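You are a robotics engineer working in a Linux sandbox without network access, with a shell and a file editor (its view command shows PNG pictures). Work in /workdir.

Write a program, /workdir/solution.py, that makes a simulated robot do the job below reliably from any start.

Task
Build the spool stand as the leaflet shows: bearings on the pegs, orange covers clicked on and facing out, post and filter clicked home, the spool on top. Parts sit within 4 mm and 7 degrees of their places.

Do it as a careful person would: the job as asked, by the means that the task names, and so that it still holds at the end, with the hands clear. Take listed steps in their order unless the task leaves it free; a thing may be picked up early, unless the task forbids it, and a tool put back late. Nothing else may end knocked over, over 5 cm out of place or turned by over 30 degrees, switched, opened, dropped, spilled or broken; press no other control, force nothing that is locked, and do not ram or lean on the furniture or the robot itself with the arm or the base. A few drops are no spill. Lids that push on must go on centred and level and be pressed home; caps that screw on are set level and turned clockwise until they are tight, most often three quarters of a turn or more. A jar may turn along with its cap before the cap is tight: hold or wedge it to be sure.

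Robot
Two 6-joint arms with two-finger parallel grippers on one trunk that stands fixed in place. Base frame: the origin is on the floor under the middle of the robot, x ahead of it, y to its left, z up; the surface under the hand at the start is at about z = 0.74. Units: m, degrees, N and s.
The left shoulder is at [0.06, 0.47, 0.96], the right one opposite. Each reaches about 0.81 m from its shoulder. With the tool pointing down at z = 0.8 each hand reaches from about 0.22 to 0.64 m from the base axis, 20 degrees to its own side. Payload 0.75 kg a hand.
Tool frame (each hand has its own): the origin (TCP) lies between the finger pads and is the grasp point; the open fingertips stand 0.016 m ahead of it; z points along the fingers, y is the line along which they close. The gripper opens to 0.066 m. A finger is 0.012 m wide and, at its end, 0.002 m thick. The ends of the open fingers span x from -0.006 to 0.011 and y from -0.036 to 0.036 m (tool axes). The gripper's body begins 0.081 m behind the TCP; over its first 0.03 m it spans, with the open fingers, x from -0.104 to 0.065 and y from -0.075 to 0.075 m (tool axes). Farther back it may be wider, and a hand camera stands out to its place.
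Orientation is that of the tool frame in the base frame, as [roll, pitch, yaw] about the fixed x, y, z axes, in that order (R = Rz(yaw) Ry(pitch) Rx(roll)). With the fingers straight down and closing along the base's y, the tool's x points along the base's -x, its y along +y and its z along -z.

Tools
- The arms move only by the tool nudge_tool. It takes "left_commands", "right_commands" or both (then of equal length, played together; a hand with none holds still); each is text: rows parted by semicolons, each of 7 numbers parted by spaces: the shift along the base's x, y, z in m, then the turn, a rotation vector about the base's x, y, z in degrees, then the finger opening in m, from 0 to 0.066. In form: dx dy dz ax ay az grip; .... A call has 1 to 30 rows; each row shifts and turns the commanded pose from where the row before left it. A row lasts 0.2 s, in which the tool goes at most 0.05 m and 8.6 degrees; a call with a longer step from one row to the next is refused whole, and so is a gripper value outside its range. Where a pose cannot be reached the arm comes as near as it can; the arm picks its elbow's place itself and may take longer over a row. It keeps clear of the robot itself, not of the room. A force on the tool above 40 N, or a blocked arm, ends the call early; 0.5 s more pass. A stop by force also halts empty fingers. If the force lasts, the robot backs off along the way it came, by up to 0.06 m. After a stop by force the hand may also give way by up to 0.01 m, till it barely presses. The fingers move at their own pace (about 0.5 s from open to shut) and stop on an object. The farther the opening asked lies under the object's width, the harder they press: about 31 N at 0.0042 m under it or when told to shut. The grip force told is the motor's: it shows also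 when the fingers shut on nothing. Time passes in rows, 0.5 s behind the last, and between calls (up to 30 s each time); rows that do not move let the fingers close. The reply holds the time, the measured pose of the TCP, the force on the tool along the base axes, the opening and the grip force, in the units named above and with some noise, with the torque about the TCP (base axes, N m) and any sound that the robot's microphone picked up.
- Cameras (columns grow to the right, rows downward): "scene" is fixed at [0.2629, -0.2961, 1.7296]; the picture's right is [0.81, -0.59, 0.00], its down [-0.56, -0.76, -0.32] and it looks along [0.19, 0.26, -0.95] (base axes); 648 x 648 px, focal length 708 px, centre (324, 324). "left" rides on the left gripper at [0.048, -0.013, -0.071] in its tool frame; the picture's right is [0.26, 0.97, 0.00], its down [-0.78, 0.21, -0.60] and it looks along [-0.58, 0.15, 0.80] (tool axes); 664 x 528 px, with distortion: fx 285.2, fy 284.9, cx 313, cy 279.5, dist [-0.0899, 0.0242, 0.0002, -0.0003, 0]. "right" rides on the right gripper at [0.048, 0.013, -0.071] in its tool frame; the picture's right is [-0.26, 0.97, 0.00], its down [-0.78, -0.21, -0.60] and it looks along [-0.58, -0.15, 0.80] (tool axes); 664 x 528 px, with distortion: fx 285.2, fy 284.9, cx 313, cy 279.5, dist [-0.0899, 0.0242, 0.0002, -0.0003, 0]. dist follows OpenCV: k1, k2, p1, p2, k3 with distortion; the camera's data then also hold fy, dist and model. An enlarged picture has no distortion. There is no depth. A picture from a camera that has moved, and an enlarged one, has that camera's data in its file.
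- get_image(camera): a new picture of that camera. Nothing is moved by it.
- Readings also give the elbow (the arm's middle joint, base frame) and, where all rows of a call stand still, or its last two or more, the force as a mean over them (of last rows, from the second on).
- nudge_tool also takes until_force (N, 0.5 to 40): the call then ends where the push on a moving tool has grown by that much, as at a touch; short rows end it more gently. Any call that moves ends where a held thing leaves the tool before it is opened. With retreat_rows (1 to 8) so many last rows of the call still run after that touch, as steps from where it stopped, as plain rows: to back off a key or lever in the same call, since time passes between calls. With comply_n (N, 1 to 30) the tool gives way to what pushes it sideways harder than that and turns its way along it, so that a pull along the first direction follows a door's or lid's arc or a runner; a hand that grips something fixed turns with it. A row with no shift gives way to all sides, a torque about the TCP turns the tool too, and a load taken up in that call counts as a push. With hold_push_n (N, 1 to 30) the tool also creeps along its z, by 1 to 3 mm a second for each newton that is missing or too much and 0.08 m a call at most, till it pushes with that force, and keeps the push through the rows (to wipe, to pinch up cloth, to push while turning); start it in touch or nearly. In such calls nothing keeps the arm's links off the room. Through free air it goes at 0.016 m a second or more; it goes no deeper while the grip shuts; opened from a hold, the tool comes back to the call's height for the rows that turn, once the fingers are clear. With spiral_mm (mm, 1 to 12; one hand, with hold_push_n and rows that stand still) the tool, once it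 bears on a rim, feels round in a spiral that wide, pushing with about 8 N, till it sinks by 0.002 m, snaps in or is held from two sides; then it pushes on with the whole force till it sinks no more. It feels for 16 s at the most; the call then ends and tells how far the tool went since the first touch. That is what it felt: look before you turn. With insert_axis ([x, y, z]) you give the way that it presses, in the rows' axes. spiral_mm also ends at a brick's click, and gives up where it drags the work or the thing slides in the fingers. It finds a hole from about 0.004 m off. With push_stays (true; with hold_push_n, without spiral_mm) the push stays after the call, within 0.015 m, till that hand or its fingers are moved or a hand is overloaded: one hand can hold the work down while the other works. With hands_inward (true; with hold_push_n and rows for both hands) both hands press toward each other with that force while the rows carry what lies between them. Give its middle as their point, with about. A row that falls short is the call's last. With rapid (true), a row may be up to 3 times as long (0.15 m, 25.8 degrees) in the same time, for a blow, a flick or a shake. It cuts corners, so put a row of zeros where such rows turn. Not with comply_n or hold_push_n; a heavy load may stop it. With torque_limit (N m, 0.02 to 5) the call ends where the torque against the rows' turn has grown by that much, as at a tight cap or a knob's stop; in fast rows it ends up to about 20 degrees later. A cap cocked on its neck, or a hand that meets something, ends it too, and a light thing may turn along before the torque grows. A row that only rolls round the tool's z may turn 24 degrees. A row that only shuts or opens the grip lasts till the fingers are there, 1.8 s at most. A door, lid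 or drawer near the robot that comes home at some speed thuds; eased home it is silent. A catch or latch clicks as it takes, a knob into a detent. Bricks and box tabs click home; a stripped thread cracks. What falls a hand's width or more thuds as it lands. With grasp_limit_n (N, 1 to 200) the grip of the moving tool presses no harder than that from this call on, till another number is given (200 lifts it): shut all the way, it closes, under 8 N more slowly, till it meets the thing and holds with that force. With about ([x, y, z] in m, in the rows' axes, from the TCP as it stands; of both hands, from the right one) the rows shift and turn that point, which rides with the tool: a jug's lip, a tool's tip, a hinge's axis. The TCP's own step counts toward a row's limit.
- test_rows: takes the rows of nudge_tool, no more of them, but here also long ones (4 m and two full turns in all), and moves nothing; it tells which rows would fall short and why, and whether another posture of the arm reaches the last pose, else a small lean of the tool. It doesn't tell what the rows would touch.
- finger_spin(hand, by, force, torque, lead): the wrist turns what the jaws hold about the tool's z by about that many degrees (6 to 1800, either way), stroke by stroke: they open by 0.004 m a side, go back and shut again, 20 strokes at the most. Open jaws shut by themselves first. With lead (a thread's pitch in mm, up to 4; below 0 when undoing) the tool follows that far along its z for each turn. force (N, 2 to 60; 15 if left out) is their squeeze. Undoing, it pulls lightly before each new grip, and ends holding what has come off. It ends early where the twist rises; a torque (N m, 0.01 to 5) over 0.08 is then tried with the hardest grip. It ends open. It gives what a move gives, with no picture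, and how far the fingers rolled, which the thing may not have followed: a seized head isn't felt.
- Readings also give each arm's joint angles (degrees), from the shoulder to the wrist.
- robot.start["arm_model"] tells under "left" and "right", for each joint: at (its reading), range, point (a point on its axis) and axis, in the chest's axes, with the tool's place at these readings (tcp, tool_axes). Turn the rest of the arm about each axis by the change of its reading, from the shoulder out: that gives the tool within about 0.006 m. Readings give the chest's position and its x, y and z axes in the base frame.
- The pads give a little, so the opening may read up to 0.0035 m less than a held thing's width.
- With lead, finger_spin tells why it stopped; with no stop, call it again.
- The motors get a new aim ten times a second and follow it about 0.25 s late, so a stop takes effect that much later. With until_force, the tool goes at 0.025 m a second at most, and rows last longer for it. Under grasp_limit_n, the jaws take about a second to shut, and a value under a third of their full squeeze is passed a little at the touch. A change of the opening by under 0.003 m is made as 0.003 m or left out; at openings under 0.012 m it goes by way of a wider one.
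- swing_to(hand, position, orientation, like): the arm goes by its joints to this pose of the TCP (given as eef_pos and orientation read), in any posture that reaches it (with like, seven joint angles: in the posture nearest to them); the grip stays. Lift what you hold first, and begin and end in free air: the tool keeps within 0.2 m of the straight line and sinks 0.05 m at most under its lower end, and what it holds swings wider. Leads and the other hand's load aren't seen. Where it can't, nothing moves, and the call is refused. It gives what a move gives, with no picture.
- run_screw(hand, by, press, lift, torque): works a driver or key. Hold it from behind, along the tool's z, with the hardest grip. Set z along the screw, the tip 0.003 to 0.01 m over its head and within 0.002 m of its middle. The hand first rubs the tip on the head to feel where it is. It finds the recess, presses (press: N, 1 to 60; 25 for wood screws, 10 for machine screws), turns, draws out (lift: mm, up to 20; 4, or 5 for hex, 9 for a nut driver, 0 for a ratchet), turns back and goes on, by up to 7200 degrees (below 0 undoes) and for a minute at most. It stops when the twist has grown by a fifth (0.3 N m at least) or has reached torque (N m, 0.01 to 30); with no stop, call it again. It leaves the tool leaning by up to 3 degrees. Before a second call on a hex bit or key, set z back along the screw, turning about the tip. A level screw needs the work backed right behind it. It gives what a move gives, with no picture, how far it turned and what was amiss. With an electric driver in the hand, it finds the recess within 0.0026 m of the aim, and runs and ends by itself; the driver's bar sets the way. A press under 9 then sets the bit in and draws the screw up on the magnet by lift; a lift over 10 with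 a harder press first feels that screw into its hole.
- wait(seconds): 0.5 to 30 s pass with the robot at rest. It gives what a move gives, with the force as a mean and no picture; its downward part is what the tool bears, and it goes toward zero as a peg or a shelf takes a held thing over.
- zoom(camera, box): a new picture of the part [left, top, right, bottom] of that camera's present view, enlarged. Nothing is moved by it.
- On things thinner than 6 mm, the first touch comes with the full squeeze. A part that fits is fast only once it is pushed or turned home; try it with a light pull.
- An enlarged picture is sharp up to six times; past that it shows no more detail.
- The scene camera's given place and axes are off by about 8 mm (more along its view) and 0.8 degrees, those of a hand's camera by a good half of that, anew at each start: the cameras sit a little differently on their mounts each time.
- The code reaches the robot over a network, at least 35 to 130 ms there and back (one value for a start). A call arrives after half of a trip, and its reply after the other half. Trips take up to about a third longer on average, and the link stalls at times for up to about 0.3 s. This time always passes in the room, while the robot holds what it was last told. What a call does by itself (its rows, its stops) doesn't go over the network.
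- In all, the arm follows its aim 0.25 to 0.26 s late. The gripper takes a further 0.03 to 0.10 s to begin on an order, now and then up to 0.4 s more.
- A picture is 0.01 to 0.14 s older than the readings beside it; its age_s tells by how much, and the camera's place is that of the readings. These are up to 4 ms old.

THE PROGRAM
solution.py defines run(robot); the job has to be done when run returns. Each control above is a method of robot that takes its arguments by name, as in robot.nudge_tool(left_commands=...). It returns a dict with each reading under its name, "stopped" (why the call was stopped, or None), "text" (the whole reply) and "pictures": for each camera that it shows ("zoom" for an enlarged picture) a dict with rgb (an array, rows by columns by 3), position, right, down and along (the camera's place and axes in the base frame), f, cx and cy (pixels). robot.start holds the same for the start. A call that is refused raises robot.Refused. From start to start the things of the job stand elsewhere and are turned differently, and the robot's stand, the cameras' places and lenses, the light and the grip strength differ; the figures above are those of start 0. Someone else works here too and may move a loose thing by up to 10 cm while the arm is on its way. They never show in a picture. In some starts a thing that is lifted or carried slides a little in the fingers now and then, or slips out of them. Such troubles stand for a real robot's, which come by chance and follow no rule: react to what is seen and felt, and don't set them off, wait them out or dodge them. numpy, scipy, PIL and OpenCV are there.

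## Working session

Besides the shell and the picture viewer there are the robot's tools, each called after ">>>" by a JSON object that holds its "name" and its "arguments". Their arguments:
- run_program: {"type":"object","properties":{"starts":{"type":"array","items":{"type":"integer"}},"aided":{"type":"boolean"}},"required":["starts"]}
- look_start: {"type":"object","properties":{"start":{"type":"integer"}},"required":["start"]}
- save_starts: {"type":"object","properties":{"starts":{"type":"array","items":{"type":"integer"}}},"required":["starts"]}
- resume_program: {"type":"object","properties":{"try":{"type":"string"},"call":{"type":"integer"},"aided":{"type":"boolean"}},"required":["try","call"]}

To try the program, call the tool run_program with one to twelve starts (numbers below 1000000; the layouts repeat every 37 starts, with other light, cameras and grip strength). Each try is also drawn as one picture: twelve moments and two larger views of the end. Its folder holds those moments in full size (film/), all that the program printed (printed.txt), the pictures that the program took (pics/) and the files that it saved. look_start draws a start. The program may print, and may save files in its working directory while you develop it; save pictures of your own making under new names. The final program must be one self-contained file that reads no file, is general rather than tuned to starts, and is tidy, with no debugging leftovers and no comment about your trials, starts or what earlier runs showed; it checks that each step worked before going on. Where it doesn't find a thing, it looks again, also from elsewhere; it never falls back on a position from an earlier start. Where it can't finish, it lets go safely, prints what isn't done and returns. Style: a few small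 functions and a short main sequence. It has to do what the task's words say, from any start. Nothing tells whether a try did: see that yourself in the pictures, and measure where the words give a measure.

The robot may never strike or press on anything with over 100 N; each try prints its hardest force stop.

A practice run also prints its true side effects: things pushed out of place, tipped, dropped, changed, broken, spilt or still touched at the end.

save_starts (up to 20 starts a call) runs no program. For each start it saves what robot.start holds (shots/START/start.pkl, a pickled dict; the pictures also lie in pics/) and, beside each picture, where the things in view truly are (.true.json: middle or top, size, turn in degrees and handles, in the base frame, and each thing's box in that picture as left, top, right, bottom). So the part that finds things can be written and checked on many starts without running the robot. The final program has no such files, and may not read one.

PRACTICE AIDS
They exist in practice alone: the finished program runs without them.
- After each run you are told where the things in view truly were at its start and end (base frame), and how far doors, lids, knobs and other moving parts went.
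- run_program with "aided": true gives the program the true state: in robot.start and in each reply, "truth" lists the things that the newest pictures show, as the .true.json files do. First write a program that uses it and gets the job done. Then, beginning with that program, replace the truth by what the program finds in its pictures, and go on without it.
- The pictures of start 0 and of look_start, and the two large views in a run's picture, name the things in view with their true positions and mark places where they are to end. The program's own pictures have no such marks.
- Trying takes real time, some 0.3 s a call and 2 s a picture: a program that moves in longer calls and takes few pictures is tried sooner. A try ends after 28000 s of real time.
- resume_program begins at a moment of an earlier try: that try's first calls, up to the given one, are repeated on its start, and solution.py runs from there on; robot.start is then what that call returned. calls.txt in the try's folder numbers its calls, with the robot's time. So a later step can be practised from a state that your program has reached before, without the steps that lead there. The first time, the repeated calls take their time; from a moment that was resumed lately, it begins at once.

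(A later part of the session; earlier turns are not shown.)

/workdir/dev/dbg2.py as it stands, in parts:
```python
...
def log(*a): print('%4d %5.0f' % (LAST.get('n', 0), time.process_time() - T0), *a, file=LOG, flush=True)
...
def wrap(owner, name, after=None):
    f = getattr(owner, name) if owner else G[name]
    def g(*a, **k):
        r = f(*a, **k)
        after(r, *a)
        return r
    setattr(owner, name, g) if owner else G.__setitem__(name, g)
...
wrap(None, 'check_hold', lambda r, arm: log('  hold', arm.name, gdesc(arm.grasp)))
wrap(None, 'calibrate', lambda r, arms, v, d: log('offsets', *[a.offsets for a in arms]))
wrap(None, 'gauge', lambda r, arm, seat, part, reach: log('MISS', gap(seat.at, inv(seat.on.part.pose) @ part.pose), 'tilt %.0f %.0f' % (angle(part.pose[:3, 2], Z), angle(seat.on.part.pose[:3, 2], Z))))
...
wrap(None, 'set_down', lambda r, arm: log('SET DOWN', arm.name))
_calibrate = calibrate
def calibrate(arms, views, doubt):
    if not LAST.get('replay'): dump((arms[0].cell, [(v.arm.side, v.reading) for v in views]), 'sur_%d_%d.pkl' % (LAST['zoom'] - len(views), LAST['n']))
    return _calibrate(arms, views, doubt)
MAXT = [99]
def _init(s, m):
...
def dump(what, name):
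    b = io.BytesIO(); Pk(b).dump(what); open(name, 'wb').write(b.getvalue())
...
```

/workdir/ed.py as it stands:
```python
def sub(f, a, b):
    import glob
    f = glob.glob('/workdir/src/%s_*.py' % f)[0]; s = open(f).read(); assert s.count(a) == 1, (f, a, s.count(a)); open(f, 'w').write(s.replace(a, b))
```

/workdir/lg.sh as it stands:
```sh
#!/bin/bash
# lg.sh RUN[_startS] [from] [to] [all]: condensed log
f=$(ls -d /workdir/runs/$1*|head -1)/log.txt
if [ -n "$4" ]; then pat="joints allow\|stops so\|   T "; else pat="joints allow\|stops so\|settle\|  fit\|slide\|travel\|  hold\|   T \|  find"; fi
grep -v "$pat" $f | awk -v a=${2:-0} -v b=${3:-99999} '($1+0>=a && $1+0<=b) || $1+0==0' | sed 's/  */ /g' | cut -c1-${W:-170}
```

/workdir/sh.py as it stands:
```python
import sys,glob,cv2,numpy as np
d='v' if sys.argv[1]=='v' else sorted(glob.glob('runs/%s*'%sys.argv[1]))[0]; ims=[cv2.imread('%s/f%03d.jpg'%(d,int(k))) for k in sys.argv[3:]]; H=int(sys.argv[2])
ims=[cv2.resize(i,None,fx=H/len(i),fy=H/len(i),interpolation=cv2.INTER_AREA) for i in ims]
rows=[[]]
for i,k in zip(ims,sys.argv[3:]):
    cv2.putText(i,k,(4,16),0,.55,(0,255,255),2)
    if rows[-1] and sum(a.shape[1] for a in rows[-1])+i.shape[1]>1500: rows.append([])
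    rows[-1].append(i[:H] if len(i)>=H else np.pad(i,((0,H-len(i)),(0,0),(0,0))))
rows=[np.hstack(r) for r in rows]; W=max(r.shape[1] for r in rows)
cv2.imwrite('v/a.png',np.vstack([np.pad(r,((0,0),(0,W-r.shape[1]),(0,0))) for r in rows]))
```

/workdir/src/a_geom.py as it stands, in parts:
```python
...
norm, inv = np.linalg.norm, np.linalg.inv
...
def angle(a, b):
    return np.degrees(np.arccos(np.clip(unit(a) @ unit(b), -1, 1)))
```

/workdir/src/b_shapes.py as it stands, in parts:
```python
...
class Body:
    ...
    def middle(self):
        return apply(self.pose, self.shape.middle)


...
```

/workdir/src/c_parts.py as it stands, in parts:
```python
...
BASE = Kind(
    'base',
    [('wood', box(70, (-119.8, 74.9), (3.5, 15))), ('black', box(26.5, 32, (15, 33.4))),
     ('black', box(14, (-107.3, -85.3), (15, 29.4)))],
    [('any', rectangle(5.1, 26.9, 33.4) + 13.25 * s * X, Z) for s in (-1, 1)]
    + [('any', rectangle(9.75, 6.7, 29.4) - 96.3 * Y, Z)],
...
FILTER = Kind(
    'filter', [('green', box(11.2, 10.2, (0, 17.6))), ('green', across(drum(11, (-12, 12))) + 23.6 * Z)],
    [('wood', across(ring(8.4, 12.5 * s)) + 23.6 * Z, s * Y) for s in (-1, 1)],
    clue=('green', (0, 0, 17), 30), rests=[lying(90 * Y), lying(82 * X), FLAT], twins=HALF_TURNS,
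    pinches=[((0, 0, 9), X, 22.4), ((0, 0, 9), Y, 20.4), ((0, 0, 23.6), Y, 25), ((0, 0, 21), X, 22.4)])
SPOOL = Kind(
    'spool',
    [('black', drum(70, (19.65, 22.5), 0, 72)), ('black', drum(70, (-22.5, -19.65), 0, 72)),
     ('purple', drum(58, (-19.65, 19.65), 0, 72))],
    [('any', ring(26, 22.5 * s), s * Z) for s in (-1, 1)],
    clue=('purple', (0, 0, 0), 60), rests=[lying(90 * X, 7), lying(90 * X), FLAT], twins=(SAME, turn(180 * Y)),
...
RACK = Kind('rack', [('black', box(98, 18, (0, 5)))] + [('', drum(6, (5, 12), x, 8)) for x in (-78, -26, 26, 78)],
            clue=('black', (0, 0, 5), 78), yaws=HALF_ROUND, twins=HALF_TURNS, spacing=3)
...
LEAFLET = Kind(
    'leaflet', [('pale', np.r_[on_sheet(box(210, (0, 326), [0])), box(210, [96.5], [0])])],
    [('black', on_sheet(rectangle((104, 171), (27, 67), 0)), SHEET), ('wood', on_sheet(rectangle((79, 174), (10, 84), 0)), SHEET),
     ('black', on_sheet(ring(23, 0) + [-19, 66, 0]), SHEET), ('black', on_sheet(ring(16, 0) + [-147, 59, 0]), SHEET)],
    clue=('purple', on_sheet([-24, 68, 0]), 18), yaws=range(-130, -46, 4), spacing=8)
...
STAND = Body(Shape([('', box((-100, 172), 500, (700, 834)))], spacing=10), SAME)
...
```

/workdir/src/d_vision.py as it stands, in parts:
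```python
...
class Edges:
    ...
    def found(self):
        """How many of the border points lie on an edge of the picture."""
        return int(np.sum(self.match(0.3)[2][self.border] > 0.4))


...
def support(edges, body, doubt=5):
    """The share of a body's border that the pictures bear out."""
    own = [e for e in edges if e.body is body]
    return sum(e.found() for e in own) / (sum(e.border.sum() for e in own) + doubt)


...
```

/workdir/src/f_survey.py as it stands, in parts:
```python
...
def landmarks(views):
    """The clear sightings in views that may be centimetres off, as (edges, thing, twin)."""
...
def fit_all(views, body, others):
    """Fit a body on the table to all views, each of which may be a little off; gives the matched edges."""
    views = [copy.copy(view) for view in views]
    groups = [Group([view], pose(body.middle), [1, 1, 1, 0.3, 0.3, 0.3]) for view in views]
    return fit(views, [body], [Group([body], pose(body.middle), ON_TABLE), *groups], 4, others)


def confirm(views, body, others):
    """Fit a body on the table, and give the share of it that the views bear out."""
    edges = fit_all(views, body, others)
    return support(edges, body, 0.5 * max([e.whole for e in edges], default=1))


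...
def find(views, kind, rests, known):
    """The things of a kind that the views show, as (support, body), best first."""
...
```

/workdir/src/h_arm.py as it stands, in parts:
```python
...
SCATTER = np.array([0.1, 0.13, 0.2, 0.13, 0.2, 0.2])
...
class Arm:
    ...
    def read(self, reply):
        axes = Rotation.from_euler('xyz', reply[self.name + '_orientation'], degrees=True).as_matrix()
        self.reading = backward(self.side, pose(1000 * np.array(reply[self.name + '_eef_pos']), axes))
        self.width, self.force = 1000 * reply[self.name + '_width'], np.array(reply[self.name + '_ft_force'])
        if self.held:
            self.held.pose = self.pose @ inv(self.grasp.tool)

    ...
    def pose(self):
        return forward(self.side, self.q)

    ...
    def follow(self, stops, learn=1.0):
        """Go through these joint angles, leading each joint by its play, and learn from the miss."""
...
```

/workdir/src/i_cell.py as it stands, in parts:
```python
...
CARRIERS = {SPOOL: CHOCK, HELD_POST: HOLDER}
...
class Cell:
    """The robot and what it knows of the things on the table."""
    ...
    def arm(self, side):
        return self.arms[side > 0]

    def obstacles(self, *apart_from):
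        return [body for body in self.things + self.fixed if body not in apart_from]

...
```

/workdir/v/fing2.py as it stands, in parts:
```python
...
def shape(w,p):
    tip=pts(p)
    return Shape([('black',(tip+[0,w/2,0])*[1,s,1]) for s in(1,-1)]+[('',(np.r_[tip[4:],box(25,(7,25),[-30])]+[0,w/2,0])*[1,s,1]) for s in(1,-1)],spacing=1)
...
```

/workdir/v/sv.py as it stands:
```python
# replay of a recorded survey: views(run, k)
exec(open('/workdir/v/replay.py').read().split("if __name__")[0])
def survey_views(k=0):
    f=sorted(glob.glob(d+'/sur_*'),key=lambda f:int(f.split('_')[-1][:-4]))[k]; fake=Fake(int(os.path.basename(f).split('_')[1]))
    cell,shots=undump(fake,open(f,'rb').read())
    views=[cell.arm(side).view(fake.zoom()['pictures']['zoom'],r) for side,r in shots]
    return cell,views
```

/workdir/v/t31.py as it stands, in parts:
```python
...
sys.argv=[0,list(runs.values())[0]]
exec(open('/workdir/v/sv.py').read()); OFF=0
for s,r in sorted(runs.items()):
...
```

```bash
cd /workdir/v && cat replay.py | head -30 && cat > t33.py <<'EOF'
exec(open('/workdir/v/sv.py').read())
for k in map(int,sys.argv[2:]):
    cell,views=survey_views(k)
    seen=landmarks(views)
    for e,thing,twin in seen: print(views.index(e.view), thing.shape.name, '%.2f'%support([e],e.body), e.count, e.whole, e.body.middle.round(1), e.body.pose[2,:3].round(2))
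    for doubt in ([1] if k==0 else [0.1,0.03,0.001]):
        cell,views=survey_views(k)
        calibrate(cell.arms,views,doubt); print(doubt,[a.offsets for a in cell.arms])
        for b in cell.things:
            if b.shape in (BASE,SPOOL,RACK,FILTER): 
                s=confirm(views,b,cell.obstacles(b)); print('  ',b.shape.name,'%.2f'%s,b.middle.round(1),end='')
        print()
EOF
export OMP_NUM_THREADS=1 OPENBLAS_NUM_THREADS=1; time python3 t33.py 043_start19 0 1
```

```text
import sys,os,glob,json
os.chdir('/workdir/v'); d=sorted(glob.glob('/workdir/runs/%s*'%sys.argv[1]))[0]
for f in sorted(glob.glob('/workdir/src/*.py'))+['/workdir/dev/dbg2.py']: exec(open(f).read())
LOG=sys.stdout; LAST['replay']=1
import re
LAST['n']=0; m=re.search(r'STATE_N=(\d+)',open(d+'/solution.py').read()); OFF=int(bool(m) and open(d+'/calls.txt').read().split('\n')[int(m[1])-1].endswith('zoom'))
class Fake:
    def __init__(s,k): s.k=k+OFF; s.files=sorted(glob.glob(d+'/pics/*_zoom.json'),key=lambda f:int(os.path.basename(f).split('_')[0]))
    def zoom(s,**kw):
        f=s.files[s.k]; s.k+=1; p=json.load(open(f)); p['rgb']=cv2.imread(f[:-4]+'png')[...,::-1]; return {'pictures':{'zoom':p}}
def state(n):
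    f=glob.glob(d+'/obs_%03d_*'%n)[0]; NPIC[0]=n-1
    return undump(Fake(int(os.path.basename(f).split('_')[2])),open(f,'rb').read())
if __name__=='__main__':
  for n in map(int,sys.argv[2:]):
    cell,a=state(n); cell.observe(*a)
    for arm in cell.arms:
        if arm.held:
            log('hold',gdesc(arm.grasp)); seat=next(s for s in cell.seats if not s.part); log('MISS',gap(seat.at, inv(seat.on.part.pose) @ arm.held.pose))
7 base 0.98 778 812 [ 499.8 -186.   758.9] [0.  0.1 1. ]
5 base 0.94 766 766 [ 496.4 -179.8  756.1] [0. 0. 1.]
6 base 0.94 810 810 [ 494.3 -172.5  753.6] [0. 0. 1.]
0 rack 0.82 223 223 [523.  105.6 746. ] [-0.   0.1  1. ]
1 rack 0.80 223 223 [525.  111.  746.4] [-0.   0.1  1. ]
7 rack 0.76 188 237 [520.2  90.5 727. ] [-0.  0.  1.]
6 frame 0.96 386 506 [389.9 128.9 735.4] [ 0. -0.  1.]
5 frame 0.96 494 507 [394.1 121.4 735.8] [ 0. -0.  1.]
1 frame 0.90 477 481 [407.2 136.5 749.8] [ 0. -0.  1.]
0 frame 0.89 424 427 [250.6 269.9 743.7] [0. 0. 1.]
1 frame 0.88 408 410 [252.2 274.7 744.4] [-0.  0.  1.]
4 frame 0.87 353 408 [262.8 273.3 747.3] [0. 0. 1.]
4 frame 0.86 455 512 [418.4 133.8 750.6] [0. 0. 1.]
0 frame 0.78 484 491 [405.2 131.7 748.7] [ 0. -0.  1.]
1 cover 0.97 334 334 [283.1 107.7 741.3] [-0.1 -0.   1. ]
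6 cover 0.97 366 366 [265.2  99.4 732.1] [-0. -0.  1.]
6 cover 0.97 334 334 [ 295.9 -110.8  740.2] [-0.  0.  1.]
5 cover 0.97 322 322 [ 298.1 -116.8  742.1] [-0.  0.  1.]
0 cover 0.97 316 322 [280.6 102.3 744.9] [0. 0. 1.]
   0    25 offsets [-0.5 -0.  -0.4 -0.4  1.4 -1.9] [ 0.3 -0.2 -0.2  0.7 -2.1  1.9]
1 [array([-0.5, -0. , -0.4, -0.4,  1.4, -1.9]), array([ 0.3, -0.2, -0.2,  0.7, -2.1,  1.9])]

5 base 0.80 763 763 [ 497.1 -165.2  759.7] [ 0. -0.  1.]
0 rack 0.97 223 223 [522.  113.3 746.2] [-0.   0.1  1. ]
1 rack 0.97 223 223 [522.5 112.9 746.2] [-0.   0.1  1. ]
2 rack 0.97 223 223 [520.3 112.3 747.4] [-0.   0.1  1. ]
7 rack 0.97 206 237 [523.4 115.4 742.4] [0. 0. 1.]
5 cover 0.86 397 397 [ 513.5 -213.7  716.5] [-0.1 -0.4  0.9]
8 cover 0.83 265 415 [ 510.3 -165.   698.8] [0.1 0.3 0.9]
6 cover 0.83 413 413 [ 503.2 -180.7  746.2] [-0.1 -0.1  1. ]
7 cover 0.76 415 415 [ 502.3 -223.5  727.1] [-0.1  0.1  1. ]
   0    47 offsets [-0.9  0.  -0.3 -1.   1.4 -1.8] [ 0.3 -0.1 -0.2 -0.5 -2.   2.2]
0.1 [array([-0.9,  0. , -0.3, -1. ,  1.4, -1.8]), array([ 0.3, -0.1, -0.2, -0.5, -2. ,  2.2])]
   base 0.36 [ 499.9 -166.1  758.4]   spool 0.32 [ 448.6 -330.5  816.9]   rack 0.73 [526.4 104.5 745.6]   filter 0.29 [ 390.9 -457.4  750.7]
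   0    60 offsets [-0.5 -0.  -0.4 -0.5  1.4 -1.9] [ 0.3 -0.1 -0.2  0.5 -2.1  2. ]
0.03 [array([-0.5, -0. , -0.4, -0.5,  1.4, -1.9]), array([ 0.3, -0.1, -0.2,  0.5, -2.1,  2. ])]
   base 0.53 [ 499.2 -164.5  758.5]   spool 0.38 [ 444.5 -326.3  817.2]   rack 0.85 [523.1 114.9 745.8]   filter 0.52 [ 392.1 -461.7  750.8]
   0    73 offsets [-0.5 -0.  -0.4 -0.4  1.4 -1.9] [ 0.3 -0.2 -0.2  0.7 -2.1  1.9]
0.001 [array([-0.5, -0. , -0.4, -0.4,  1.4, -1.9]), array([ 0.3, -0.2, -0.2,  0.7, -2.1,  1.9])]
   base 0.46 [ 498.7 -162.7  758.6]   spool 0.42 [ 443.4 -324.4  817.3]   rack 0.85 [522.3 114.5 745.9]   filter 0.40 [ 391.5 -459.5  750.9]
real	1m14.394s
user	1m13.642s
sys	0m0.581s
```

```bash
cd /workdir && nproc && free -g | head -2 && ls runs/04*/sur_* runs/03*/sur_* 2>/dev/null | wc -l && ls runs/04*/sur_* | awk -F/ '{print $2}' | uniq -c | tr '\n' ' ' && grep -h -E "find (base|spool|rack|leaflet) " runs/043_*/log.txt | sed 's/\[[^]]*\]//g; s/  */ /g' | awk '{print $4,$1,$6,$7}' | sort | awk '{a[$1]=a[$1]" "$3"/"$4(($2>60)?"r":"")}END{for(k in a)print k,a[k]}'
```

```text
2
               total        used        free      shared  buff/cache   available
Mem:               3           0           3           0           0           3
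117
      5 040_start12       6 040_start14       6 040_start15       2 040_start16       5 040_start17       6 040_start3       6 040_start5       5 040_start6       2 040_start7       3 041_start12       1 041_start17       2 041_start18       1 041_start19       1 041_start6       4 042_start12       4 042_start18       2 043_start0       2 043_start12       3 043_start14       3 043_start15       1 043_start17       4 043_start18       8 043_start19       8 043_start3       2 043_start5       1 043_start6 base  0.67/0.21 0.69/0.27 0.70/0.23 0.72/0.39 0.75/0.32 0.76/0.23 0.76/0.24 0.78/0.40 0.79/0.27 0.79/0.28 0.42/0.35r
spool  0.57/ 0.58/ 0.58/0.17 0.62/0.16 0.63/ 0.64/0.23 0.65/ 0.67/ 0.69/ 0.71/ 0.39/0.21r 0.39/0.21r 0.64/0.09r 0.42/0.20r
leaflet  0.50/0.37 0.53/0.22 0.54/0.27 0.55/ 0.55/0.17 0.55/0.20 0.55/0.22 0.57/0.20 0.59/0.29 0.63/0.26
rack  0.64/0.31 0.70/ 0.71/ 0.72/ 0.72/0.37 0.72/0.55 0.73/ 0.73/ 0.73/0.35 0.73/0.59
```

```bash
cd /workdir && cat ed.py && python3 - <<'EOF'
from ed import sub
sub('f', "ON_TABLE = [10, 10, 0.3, 0.1, 0.1, 8]", "ON_TABLE = [10, 10, 0, 0, 0, 8]")
sub('f', """                 if e.count > 0.6 * e.whole]""", """                 if e.count > 0.6 * e.whole and angle(e.body.pose[2, :3], kind.rests[0][2, :3]) < 12]""")
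sub('f', "def calibrate(arms, views, doubt):", "def calibrate(arms, views):")
sub('f', """    things, usual = {thing: thing.pose for _, thing, *_ in marks}, np.array([arm.usual_offsets for arm in arms])
    spread = np.r_[doubt * np.tile(""", """    things = {thing: thing.pose for _, thing, *_ in marks}
    spread = np.r_[np.tile(""")
sub('f', "zip(arms, usual + offsets.reshape(2, 6))", "zip(arms, offsets.reshape(2, 6))")
sub('i', "        calibrate(self.arms, views, 0.1 if self.things else 1)\n", "        if not any(seat.tried for seat in self.seats):\n            calibrate(self.arms, views)\n")
sub('h', """                options.append((norm(miss - J @ step) ** 2 + norm(J * used * SCATTER) ** 2, step))
            self.follow([self.q + min(options[1:], key=lambda o: o[0])[1]], learn)""",
"""                left = norm(miss - J @ step)
                options.append((left > 0.6 * norm(miss), left ** 2 + norm(J * used * SCATTER) ** 2, step))
            self.follow([self.q + min(options, key=lambda o: o[:2])[2]], learn)""")
EOF
python3 - <<'EOF'
s=open('/workdir/dev/dbg2.py').read()
s=s.replace("""wrap(None, 'calibrate', lambda r, arms, v, d: log(""","""wrap(None, 'calibrate', lambda r, arms, v: log(""")
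old=s[s.index("_calibrate = calibrate"):s.index("MAXT = [99]")]
s=s.replace(old,"""_round = Cell.look_round
def look_round(cell, arm, posts):
    views = _round(cell, arm, posts); LAST['views'] = views if arm.side < 0 else LAST['views'] + views
    if arm.side > 0: dump((cell, [(v.arm.side, v.reading) for v in LAST['views']]), 'sur_%d_%d.pkl' % (LAST['zoom'] - len(LAST['views']), LAST['n']))
    return views
Cell.look_round = look_round
""")
open('/workdir/dev/dbg2.py','w').write(s)
EOF
cd v && cat > t34.py <<'EOF'
exec(open('/workdir/v/sv.py').read())
for k in map(int,sys.argv[2:]):
    cell,views=survey_views(k)
    if k==0: calibrate(cell.arms,views)
    known=[STAND]
    for kind in (BASE,SPOOL,LEAFLET,RACK):
        if k: known=[b for b in cell.obstacles() if b.shape not in (kind,CARRIERS.get(kind))]
        if k and kind in (LEAFLET,RACK): continue
        r=find(views,kind,kind.rests[:1],known)
        for s,b in r[:3]:
            edges=fit_all(views,b,known); whole=max([e.whole for e in edges],default=1)
            per=sorted([e.found()/(e.border.sum()+0.1*e.whole) for e in edges],reverse=True)
            print(sys.argv[1],k,kind.name,'%.2f'%s,b.middle.round(),np.round(np.array(per)*100).astype(int),flush=True)
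        if r and not k: known.append(r[0][1])
EOF
export OMP_NUM_THREADS=1 OPENBLAS_NUM_THREADS=1
(for s in "0 0 1" "12 0 1" "14 0 1 2" "15 0 2" "17 0"; do python3 t34.py 043_start$s; done > t34a.txt 2>&1 &) ; (for s in "18 0 3" "19 0 1 3" "3 0 2 6" "5 0 1" "6 0"; do python3 t34.py 043_start$s; done > t34b.txt 2>&1 &); sleep 1; cd ..; W=210 ./lg.sh 043_start3 | grep -v "grip\|MISS\|offsets\|bear " | tail -48
```

```text
def sub(f, a, b):
    import glob
    f = glob.glob('/workdir/src/%s_*.py' % f)[0]; s = open(f).read(); assert s.count(a) == 1, (f, a, s.count(a)); open(f, 'w').write(s.replace(a, b))
 689 319 route cover 0.5 1 at [ 4.1 21.7 4.5] z [ 0. -1. -0.] y [-0. 0. -1.] w 9 tw 0 => None
 751 340 > heard: snap
 754 340 DONE 4 cover
 754 347 route bearing 7.4 -1 at [ 1.7 2.9 15.6] z [-0.2 -0.4 -0.9] y [ 0.9 -0.5 0. ] w 22 tw 0 => at [-9.5 9.5 -2.4] z [ 0.7 -0.7 0.3] y [ 0.7 0.7 -0. ] w 22 tw 0
 770 350 route bearing 4.9 -1 at [ 1.1 2. 15.5] z [-0.3 -0.4 -0.9] y [ 0.9 -0.5 -0. ] w 22 tw 0 => at [-9.5 9.5 2.6] z [ 0.7 -0.7 0.3] y [0.7 0.7 0. ] w 22 tw 0
 786 351 route bearing 1.6 1 at [-9.1 9.1 2.8] z [ 0.7 -0.7 0.2] y [0.7 0.7 0. ] w 22 tw 0 => None
 841 364 DONE 5 bearing
 841 372 route bearing 6.9 -1 at [ 1.1 1.8 13.4] z [-0.2 -0.4 -0.9] y [ 0.9 -0.5 0. ] w 22 tw 0 => at [-9.5 9.5 2.6] z [ 0.7 -0.7 0.3] y [0.7 0.7 0. ] w 22 tw 0
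 857 374 route bearing 5.2 -1 at [ 1.2 2.3 13.7] z [-0.2 -0.4 -0.9] y [ 0.9 -0.5 -0. ] w 22 tw 0 => at [-9.5 9.5 -2.4] z [ 0.7 -0.7 0.3] y [0.7 0.7 0. ] w 22 tw 0
 876 376 route bearing 1.8 1 at [-9.2 9.3 -1.9] z [ 0.7 -0.7 0.2] y [0.7 0.7 0. ] w 22 tw 0 => None
 927 390 DONE 6 bearing
 927 390 DRAG [643.4 -61. 745.1]
 951 392 TROUBLE the cover had to be dragged within reach first < drag < drag
 983 416 recognise cover [595. -94. 744.] -> 0.97 [594. -94. 745.] up [-0. -0. 1.] x [0.1 1. ]
 983 416 SURVEY base[ 438. -301. 759.] choc[ 495. -528. 750.] spoo[ 496. -529. 817.] leaf[ 835. -224. 872.] rack[ 488. -106. 746.] filt[ 312. -529. 750.] hold[ 375. -455. 749.] post[ 375. -456. 779.] cove[594. 
 983 420 route cover 9.1 1 at [-39.4 0. 20.8] z [ 0.5 -0. -0.9] y [0. 1. 0.] w 28 tw 0 => at [ 8.7 -15.1 4.5] z [-1. 0.3 0. ] y [ 0. 0. -1.] w 9 tw 0
 998 423 route cover 6.1 1 at [-39.9 0.1 21.1] z [ 0.5 -0. -0.9] y [ 0. 1. -0.] w 28 tw 0 => at [ 8.7 -15.1 4.5] z [-1. 0.3 0. ] y [ 0. 0. -1.] w 9 tw 0
1014 425 route cover 3.5 -1 at [ 9.8 -15.3 4.6] z [-1. 0.3 0. ] y [-0. -0. -1.] w 9 tw 0 => at [-3.6 22. 4.5] z [-0. -1. 0.] y [0. 0. 1.] w 9 tw 0
1031 427 route cover 0.5 1 at [-4.6 22. 4.5] z [ 0. -1. -0.] y [ 0. -0. 1.] w 9 tw 0 => None
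1179 473 TROUBLE the cover does not go in < start_in < g
1211 490 SURVEY base[ 438. -302. 760.] choc[ 495. -528. 750.] spoo[ 496. -529. 817.] leaf[ 835. -224. 872.] rack[ 488. -106. 746.] filt[ 312. -529. 750.] hold[ 375. -455. 749.] post[ 375. -456. 779.] cove[ 286.
1211 490 route cover 0.6 1 at [-4.4 21.9 4.6] z [ 0. -1. -0.] y [ 0. -0. 1.] w 9 tw 0 => None
1352 537 TROUBLE the cover does not go in < start_in < g
1364 538 SET DOWN right
1389 555 recognise cover [ 230. -628. 745.] -> 0.43 [ 225. -610. 754.] up [-0. 1. -0.] x [0.2 1. ]
1392 556 recognise cover [350. -64. 745.] -> 0.83 [346. -53. 754.] up [-0. 1. 0.] x [0.7 0.7]
1392 556 SURVEY base[ 437. -303. 760.] choc[ 495. -528. 750.] spoo[ 495. -530. 817.] leaf[ 835. -224. 872.] rack[ 489. -106. 746.] filt[ 312. -531. 750.] hold[ 375. -455. 749.] post[ 375. -458. 779.] cove[346. 
1392 558 route cover 2.4 1 at [ 3.6 22. 4.5] z [-0. -1. 0.] y [ 0. 0. -1.] w 9 tw 0 => None
1395 558 TROUBLE the cover is not where it was < approach < take
1443 590 recognise cover [329. -29. 745.] -> 0.82 [345. -53. 754.] up [-0. 1. 0.] x [0.7 0.7]
1443 590 SURVEY base[ 437. -303. 761.] choc[ 495. -528. 750.] spoo[ 493. -530. 818.] leaf[ 835. -224. 872.] rack[ 488. -108. 746.] filt[ 311. -531. 750.] hold[ 375. -455. 749.] post[ 374. -458. 779.] cove[345. 
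1443 591 route cover 3.3 1 at [ 3.6 19. 4.5] z [-0. -1. 0.] y [ 0. 0. -1.] w 9 tw 0 => None
1455 592 route cover 1.5 1 at [ 4.4 20.6 4.5] z [-0. -1. 0.] y [-0. -0. -1.] w 9 tw 0 => None
1622 639 TROUBLE the cover does not go in < start_in < g
1655 652 SURVEY base[ 437. -304. 761.] choc[ 495. -528. 750.] spoo[ 493. -530. 818.] leaf[ 835. -224. 872.] rack[ 488. -108. 746.] filt[ 311. -531. 750.] hold[ 375. -455. 749.] post[ 374. -458. 779.] cove[ 289.
1655 652 route cover 1.7 1 at [ 4.4 20.5 4.5] z [-0. -1. -0.] y [-0. 0. -1.] w 9 tw 0 => None
1663 654 TROUBLE the base is not where it was < sight_stand < offer
1675 655 SET DOWN right
1700 676 recognise cover [ 228. -629. 744.] -> 0.46 [ 223. -610. 754.] up [-0. 1. -0.] x [0.2 1. ]
1702 678 recognise cover [ 228. -511. 745.] -> 0.27 [ 243. -540. 754.] up [-0. 1. 0.] x [0. 1.]
1704 678 recognise cover [ 238. -437. 745.] -> 0.00 [ 238. -437. 745.] up [-0. -0. 1.] x [0. 1.]
1707 685 recognise cover [331. -33. 754.] -> 0.00 [331. -33. 754.] up [-0. 1. -0.] x [0.7 0.7]
1710 686 recognise cover [ 223. -606. 754.] -> 0.36 [ 227. -632. 744.] up [-0. 0. -1.] x [0.2 1. ]
1712 687 recognise cover [ 227. -630. 744.] -> 0.44 [ 221. -611. 754.] up [-0. 1. -0.] x [0.2 1. ]
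1712 687 SURVEY base[ 437. -304. 761.] choc[ 495. -528. 750.] spoo[ 494. -532. 818.] leaf[ 835. -224. 872.] rack[ 488. -108. 746.] filt[ 311. -533. 750.] hold[ 375. -455. 749.] post[ 374. -459. 780.]
1712 687 TROUBLE a cover is not in sight < pick_one < fetch
1714 687 snap f338
1714 687 dev stop
```

```bash
cd /workdir && W=200 ./lg.sh 043_start3 1455 1530 all | grep -v "  fit" | head -50; W=260 ./lg.sh 043_start3 1500 1510 all | grep fit;  grep -A14 "1622.*TROUBLE" runs/043_start3/log.txt | cut -c1-120;  W=260 ./lg.sh 043_start3 1655 1664 all
```

```text
1455 592 fit f296 cov 0.97 cov[ 0.7 0. 1.6 -0. -0.7 0.2]
1455 592 hold right at [ 4.4 20.6 4.5] z [-0. -1. 0.] y [-0. -0. -1.] w 9 tw 0
1455 592 route cover 1.5 1 at [ 4.4 20.6 4.5] z [-0. -1. 0.] y [-0. -0. -1.] w 9 tw 0 => None
1457 592 travel right [ 453.9 -257.7 856. ] miss [-0.3 -0.7 -0.9 -0.2 -0.2 -0. ] q [ 30. 27. 93. -4. 62. -150.]
1458 592 fit f297 bas 0.96 fra 0.84 fra 0.88 bea 0.37 bea 0.58 cov 0.93 bea 0.36 cov 0.89 bas[ 1.1 -1.1 -0. 0. 0. 0. ] fra[ 0.6 1.4 0.4 0.9 0.1 -0.3] fra[-0.7 0.3 1.8 2.2 0.1 0.4] R[ 0.4 -0.4 -0.5 -1.
1460 592 travel left [456.8 -27.8 918.8] miss [-0.3 0.1 4. -0.3 -0.8 0.3] q [ 40. 50. 86. 134. 66. 28.]
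1461 592 slide right [ 453.6 -261. 811.7] miss [-0. -1. 0.5 0.3 0.4 -0.1] F [2.5 1.8 4.4]
1462 593 fit f298 bas 0.89 fra 0.70 fra 0.46 cov 0.38 bea 0.10 bea 0.31 fra[ 0.2 0.5 0.6 1.9 -0. 0.1] fra[-0.2 -0. 0.5 3.4 -0.1 -0. ] L[ 4.4 4. 1.4 -1.1 0.9 0. ]
1464 595 fit f299 bas 0.93 fra 0.89 fra 0.70 bea 0.45 cov 0.54 bea 0.32 cov 0.87 bea 0.11 fin 0.74 bas[-1.3 0.5 0. -0. -0. 0. ] fra[0.3 0.3 1.1 2.1 0.2 0.1] fra[-0.3 0.6 1.1 4.1 0.1 -0. ] R[-0.2 1.1 0
1464 595 MISS [ 0.3 0.8 8.8 -3.9 -0.1 0.5] tilt 90 94
1466 595 settle right False miss [-0.4 -0.9 1.2 0.7 -0.6 0.4] F [-2.5 -1.1 -2.8]
1468 596 fit f300 bas 0.93 fra 0.89 fra 0.73 bea 0.44 cov 0.55 bea 0.31 cov 0.86 bea 0.12 fin 0.74 fra[0.3 0.3 1.1 2.1 0.1 0.1] fra[-0.2 0.5 0.9 4.2 -0. -0. ]
1468 596 MISS [ 0.4 1.2 5.6 -0.8 0.4 -0.7] tilt 93 94
1470 596 settle right False miss [-0.9 0.7 -0.1 0.1 -0.7 0.1] F [-1.6 -0.4 -2.4]
1472 597 fit f301 bas 0.92 fra 0.91 fra 0.70 bea 0.44 cov 0.52 bea 0.33 cov 0.87 bea 0.47 fin 0.76 fra[0.3 0.3 1. 2. 0.1 0.1] fra[-0.3 0.3 -1.2 2.1 -0.2 -0. ]
1472 597 MISS [ 0.9 -0.2 5.8 2. 0.2 -0.6] tilt 94 92
1474 597 settle right False miss [-1.7 1.9 0.4 -0.3 0.6 0.2] F [-4.4 -0.8 -3.3]
1476 599 fit f302 bas 0.93 fra 0.81 fra 0.65 bea 0.33 cov 0.52 bea 0.32 cov 0.85 bea 0.50 fin 0.76 fra[0.3 0.3 1. 2.1 0.2 0.1] fra[-0.2 0.5 -1.3 1.6 -0.1 -0.1]
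1476 599 MISS [1.5 0.2 5.6 0.8 0.2 0.5] tilt 92 92
1481 599 settle right False miss [ 0.3 1.7 -0.5 0.1 0.6 -0.2] F [-6.2 -2.7 -2. ]
1483 600 fit f303 bas 0.93 fra 0.89 fra 0.66 bea 0.50 cov 0.54 bea 0.38 cov 0.88 bea 0.12 fin 0.73 fra[0.3 0.3 1. 2.2 0.1 0.1] fra[-0.3 0.6 1. 3.6 0. -0. ]
1483 600 MISS [-0.4 0.2 6.3 -2.2 -0.3 0.6] tilt 91 94
1485 600 settle right False miss [ 1.8 0.6 0.6 0.7 -0.1 -0.2] F [ 3. 2.8 -1.7]
1487 602 fit f304 bas 0.93 fra 0.89 fra 0.72 bea 0.50 cov 0.56 bea 0.46 cov 0.87 bea 0.16 fin 0.73 fra[0.3 0.3 0.9 2.1 0.1 0.1] fra[-0.3 0.2 -0.1 2.2 -0.3 -0.1]
1487 602 MISS [-1.5 0.2 5.6 0.8 0. -0.1] tilt 93 92
1489 602 settle right False miss [-0.1 1.3 -0.1 -0.3 0.6 0. ] F [-0.1 0.6 -1.3]
1491 603 fit f305 bas 0.93 fra 0.87 fra 0.73 bea 0.44 cov 0.53 bea 0.39 cov 0.89 bea 0.47 fin 0.74 fra[0.3 0.4 0.9 2.1 0.1 0.1] fra[-0.3 0.3 -1.4 0.5 -0.1 -0.1]
1491 603 MISS [-0.2 -0.4 5.9 2. -0.2 0.6] tilt 92 90
1493 603 settle right False miss [ 0.8 2.2 0.9 -1. 1.2 -0.1] F [-6.9 -2.3 -1.8]
1495 605 fit f306 bas 0.94 fra 0.82 fra 0.75 bea 0.40 cov 0.55 bea 0.36 cov 0.89 bea 0.40 fin 0.73 fra[0.3 0.3 0.9 2.2 0.2 0.1] fra[-0.3 0.3 -1.5 0.1 -0.1 -0.1]
1495 605 MISS [-0.8 0.5 5.7 1.4 0.1 1.4] tilt 91 90
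1500 605 settle right False miss [ 0.7 -0.6 0.5 -0.2 0.7 -0.3] F [-3. -1.8 -1.8]
1502 606 fit f307 bas 0.92 fra 0.80 fra 0.73 bea 0.50 cov 0.54 bea 0.33 cov 0.88 bea 0.40 fin 0.73 fra[0.3 0.3 1. 2.1 0.3 0.1] fra[-0.3 0.3 -0.3 1.3 -0.4 -0.1]
1502 606 MISS [-0.4 0.8 5.5 -1. 0.1 0.6] tilt 90 91
1507 606 settle right False miss [-0.8 0.3 0.9 0.2 0.4 0.1] F [-3.9 -1.3 -2.3]
1509 608 fit f308 bas 0.93 fra 0.83 fra 0.72 bea 0.44 cov 0.56 bea 0.39 cov 0.87 bea 0.19 fin 0.71 fra[0.3 0.3 1. 2.1 0.2 0.1] fra[-0.3 0.3 -0. 2. -0.5 -0.2]
1509 608 MISS [ 0.8 1.3 6.7 -0.9 0.2 0.4] tilt 91 92
1511 608 settle right True miss [-0.5 0. 0. 0.2 0.3 0.2] F [-6.7 -3. 1.4]
1513 609 fit f309 bas 0.93 fra 0.81 fra 0.72 bea 0.38 cov 0.54 bea 0.33 cov 0.87 bea 0.41 fin 0.74 fra[0.3 0.3 1. 2.1 0.2 0.1] fra[-0.3 0.3 -1.4 0.7 -0.1 -0.1]
1513 609 MISS [ 0.4 -0.3 5.9 1.1 -0.1 0.3] tilt 92 91
1515 609 settle right False miss [-0.5 2.2 -0.4 -0.6 0.6 0.2] F [-3.7 -0.4 -2.9]
1517 611 fit f310 bas 0.92 fra 0.79 fra 0.70 bea 0.44 cov 0.54 bea 0.36 cov 0.86 bea 0.56 fin 0.73 fra[0.3 0.3 1. 2.1 0.2 0.1] fra[-0.3 0.3 -1.3 0.4 -0.1 -0.1]
1517 611 MISS [ 0.3 -0.5 5.6 0.9 0.3 0.5] tilt 91 90
1519 611 settle right False miss [ 0.6 2.8 -0.8 -0.3 0.5 0.1] F [ 3.9 4.6 -0.8]
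1521 612 fit f311 bas 0.93 fra 0.80 fra 0.71 bea 0.50 cov 0.56 bea 0.42 cov 0.86 bea 0.53 fin 0.73 fra[0.3 0.3 1. 2.1 0.2 0.1] fra[-0.4 0.3 -1.4 0.1 -0.2 0. ]
1521 612 MISS [-0.5 -0.7 5.7 0.5 0.2 0.5] tilt 91 90
1526 612 settle right False miss [ 0.6 -0.7 -0.7 0.1 0.6 -0.4] F [ 0.4 0.4 -2.4]
1528 614 fit f312 bas 0.93 fra 0.80 fra 0.73 bea 0.44 cov 0.56 bea 0.35 cov 0.88 bea 0.18 fin 0.73 fra[0.3 0.3 1. 2.1 0.2 0.1]
1528 614 MISS [-0.8 -0.6 5.6 -0.8 -0.2 0.7] tilt 90 91
1502 606 fit f307 bas 0.92 fra 0.80 fra 0.73 bea 0.50 cov 0.54 bea 0.33 cov 0.88 bea 0.40 fin 0.73 fra[0.3 0.3 1. 2.1 0.3 0.1] fra[-0.3 0.3 -0.3 1.3 -0.4 -0.1]
1509 608 fit f308 bas 0.93 fra 0.83 fra 0.72 bea 0.44 cov 0.56 bea 0.39 cov 0.87 bea 0.19 fin 0.71 fra[0.3 0.3 1. 2.1 0.2 0.1] fra[-0.3 0.3 -0. 2. -0.5 -0.2]
1622   639 TROUBLE the cover does not go in < start_in < g
1622   639    T stand base [ 434. -298.  756.] -88.0 0 [0.74, 0.773]
1622   639    T roller frame [ 456. -278.  779.] -178.0 87 [0.755, 0.804]
1622   639    T ball bearing [ 416. -278.  789.] -174.0 95 [0.776, 0.803]
1622   639    T ball bearing [ 496. -276.  789.] -2.0 86 [0.776, 0.803]
1622   639    T roller frame [ 457. -318.  779.] 2.0 93 [0.754, 0.803]
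1622   639    T ball bearing [ 497. -318.  789.] 1.0 91 [0.773, 0.804]
1622   639    T ball bearing [ 418. -321.  789.] 177.0 91 [0.774, 0.803]
1622   639    T small spool [ 492. -521.  817.] 27.0 90 [0.747, 0.887]
1622   639    T frame cover [ 457. -263.  789.] -179.0 87 [0.775, 0.804]
1622   639    T frame cover [ 458. -328.  788.] -178.0 93 [0.774, 0.803]
1622   639    T guide post [ 372. -450.  780.] -99.0 0 [0.745, 0.814]
1622   639    T dust filter [ 310. -522.  751.] 108.0 90 [0.74, 0.762]
1622   639    T bearing rack [ 480. -102.  748.] -69.0 0 [0.74, 0.757]
1622   639    T post holder [ 372. -450.  749.] -99.0 0 [0.74, 0.759]
1655 641 travel right [ 290. -400. 1040.] miss [ 1.9 0.3 -1.3 0.1 -0.1 -0.1] q [ 18. -24. 118. -1. 83. 18.]
1655 652 offsets [-2.2 -0.4 -1.1 22.9 -1.8 0.4] [ 0.2 -0.5 0.2 -2.7 0.1 1.9]
1655 652 SURVEY base[ 437. -304. 761.] choc[ 495. -528. 750.] spoo[ 493. -530. 818.] leaf[ 835. -224. 872.] rack[ 488. -108. 746.] filt[ 311. -531. 750.] hold[ 375. -455. 749.] post[ 374. -458. 779.] cove[ 289. -400. 1018.]
1655 652 route cover 1.7 1 at [ 4.4 20.5 4.5] z [-0. -1. -0.] y [-0. 0. -1.] w 9 tw 0 => None
1656 653 travel left [ 290. 400. 1040.] miss [-2.1 0.4 0.6 -0.2 0.3 0.3] q [ 18. -25. 118. -1. 84. 18.]
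1658 653 travel right [ 454.4 -262.2 857.3] miss [-0.7 0.4 1.2 -0.1 0.1 0. ] q [ 28. 25. 94. -1. 60. -152.]
1659 653 fit f330 bas 0.94 fra 0.87 fra 0.89 bea 0.33 bea 0.62 cov 0.85 bea 0.53 cov 0.91 bas[-1. -1.4 -0. 0. -0. 0.2] fra[0.2 0.8 1.4 2.3 0.1 0.2] cov[-0.2 0. 1.6 -0. 0.1 0.2]
1661 653 travel left [456.3 -27.9 919.3] miss [ 1.2 -0.1 5.8 -0.1 -0.6 -0.2] q [ 39. 50. 86. 133. 66. 29.]
1662 653 slide right [ 453.2 -261.9 814.2] miss [ 0.3 0.1 0.1 -0.1 -0.1 0.2] F [2.2 1.8 3.8]
1663 654 fit f331 bas 0.14 fra 0.00 fra 0.00 cov 0.04 bea 0.12 bea 0.00 fra[ 0.4 0.2 -0.1 -0.9 0. -0.1] L[-19.2 -20.9 -7.5 -0.1 -1.5 0.7]
1663 654 TROUBLE the base is not where it was < sight_stand < offer
1664 654 grip left 66 65.9 F [-7.6 7.9 5.2]
```

```bash
cd /workdir && python3 sh.py 043_start3 420 296 307 292 && W=200 ./lg.sh 043_start3 1385 1396 all | grep -v travel; W=200 ./lg.sh 043_start3 1443 1455 all | grep -v travel
```

```text
1387 551 offsets [-2.2 -0.4 -0.5 5.5 -1.8 0.6] [ 0.3 -0.4 0.2 -2.6 -0. 1.7]
1387 554 find cover 1 0.20[ 230. -628. 745.] 0.17[350. -64. 745.] 0.16[337. -40. 745.] 0.16[ 229. -509. 745.] 0.14[ 239. -436. 744.] 0.12[329. -25. 744.]
1389 555 recognise cover [ 230. -628. 745.] -> 0.43 [ 225. -610. 754.] up [-0. 1. -0.] x [0.2 1. ]
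1389 555 fit f289 close cov 0.00
1392 556 recognise cover [350. -64. 745.] -> 0.83 [346. -53. 754.] up [-0. 1. 0.] x [0.7 0.7]
1392 556 fit f290 close cov 0.16
1392 556 SURVEY base[ 437. -303. 760.] choc[ 495. -528. 750.] spoo[ 495. -530. 817.] leaf[ 835. -224. 872.] rack[ 489. -106. 746.] filt[ 312. -531. 750.] hold[ 375. -455. 749.] post[ 375. -458. 779.] 
1392 558 route cover 2.4 1 at [ 3.6 22. 4.5] z [-0. -1. 0.] y [ 0. 0. -1.] w 9 tw 0 => None
1395 558 fit f291 cov 0.00
1395 558 TROUBLE the cover is not where it was < approach < take
1396 558 grip left 66 65.9 F [ 1.4 0.6 -1.6]
1443 590 recognise cover [329. -29. 745.] -> 0.82 [345. -53. 754.] up [-0. 1. 0.] x [0.7 0.7]
1443 590 fit f292 close cov 0.13
1443 590 SURVEY base[ 437. -303. 761.] choc[ 495. -528. 750.] spoo[ 493. -530. 818.] leaf[ 835. -224. 872.] rack[ 488. -108. 746.] filt[ 311. -531. 750.] hold[ 375. -455. 749.] post[ 374. -458. 779.] 
1443 591 route cover 3.3 1 at [ 3.6 19. 4.5] z [-0. -1. 0.] y [ 0. 0. -1.] w 9 tw 0 => None
1446 591 fit f293 cov 0.69 cov[-10.2 9. 0. -0.1 -0.1 -0.2] R[-0.6 -9.4 3.9 0.1 -0.3 -0.2]
1447 591 slide right [337.6 -41.7 795.1] miss [ 0.2 0.7 -0. 0.2 -0.3 -0.1] F [-4.7 -7.4 2.6]
1447 591 settle right True miss [ 0.2 0.7 -0. 0.2 -0.3 -0.1] F [-4.7 -7.4 2.6]
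1448 591 fit f294 cov 0.97 cov[ 3. 3.7 -0. -0. -0. -0.2]
1449 591 slide right [340.7 -38.1 773.1] miss [-0.2 -0.8 -1.2 0. -0.1 -0.1] F [ -7.8 -11.9 3.1]
1450 591 settle right True miss [ 0.6 -0.2 0.1 -0. -0.3 -0.1] F [ 8.3 11.7 -5.9]
1451 591 fit f295 cov 0.97
1451 591 settle right True miss [ 1.1 -0.4 0. -0.1 -0.1 -0.1] F [ 8.3 11.7 -5.9]
1452 591 grip right 0 7.8 F [ 4.9 9.7 -0.8]
1453 591 slide right [340.6 -38. 793.4] miss [-0.1 -0.7 0.7 -0.2 0.1 -0. ] F [-0.1 0.8 -7.5]
1454 591 slide right [340.5 -38.7 829.1] miss [-0.3 -1.1 -1.6 -0.2 0.1 -0.1] F [ 0.3 0.2 -7. ]
1455 592 fit f296 cov 0.97 cov[ 0.7 0. 1.6 -0. -0.7 0.2]
1455 592 hold right at [ 4.4 20.6 4.5] z [-0. -1. 0.] y [-0. -0. -1.] w 9 tw 0
1455 592 route cover 1.5 1 at [ 4.4 20.6 4.5] z [-0. -1. 0.] y [-0. -0. -1.] w 9 tw 0 => None
```

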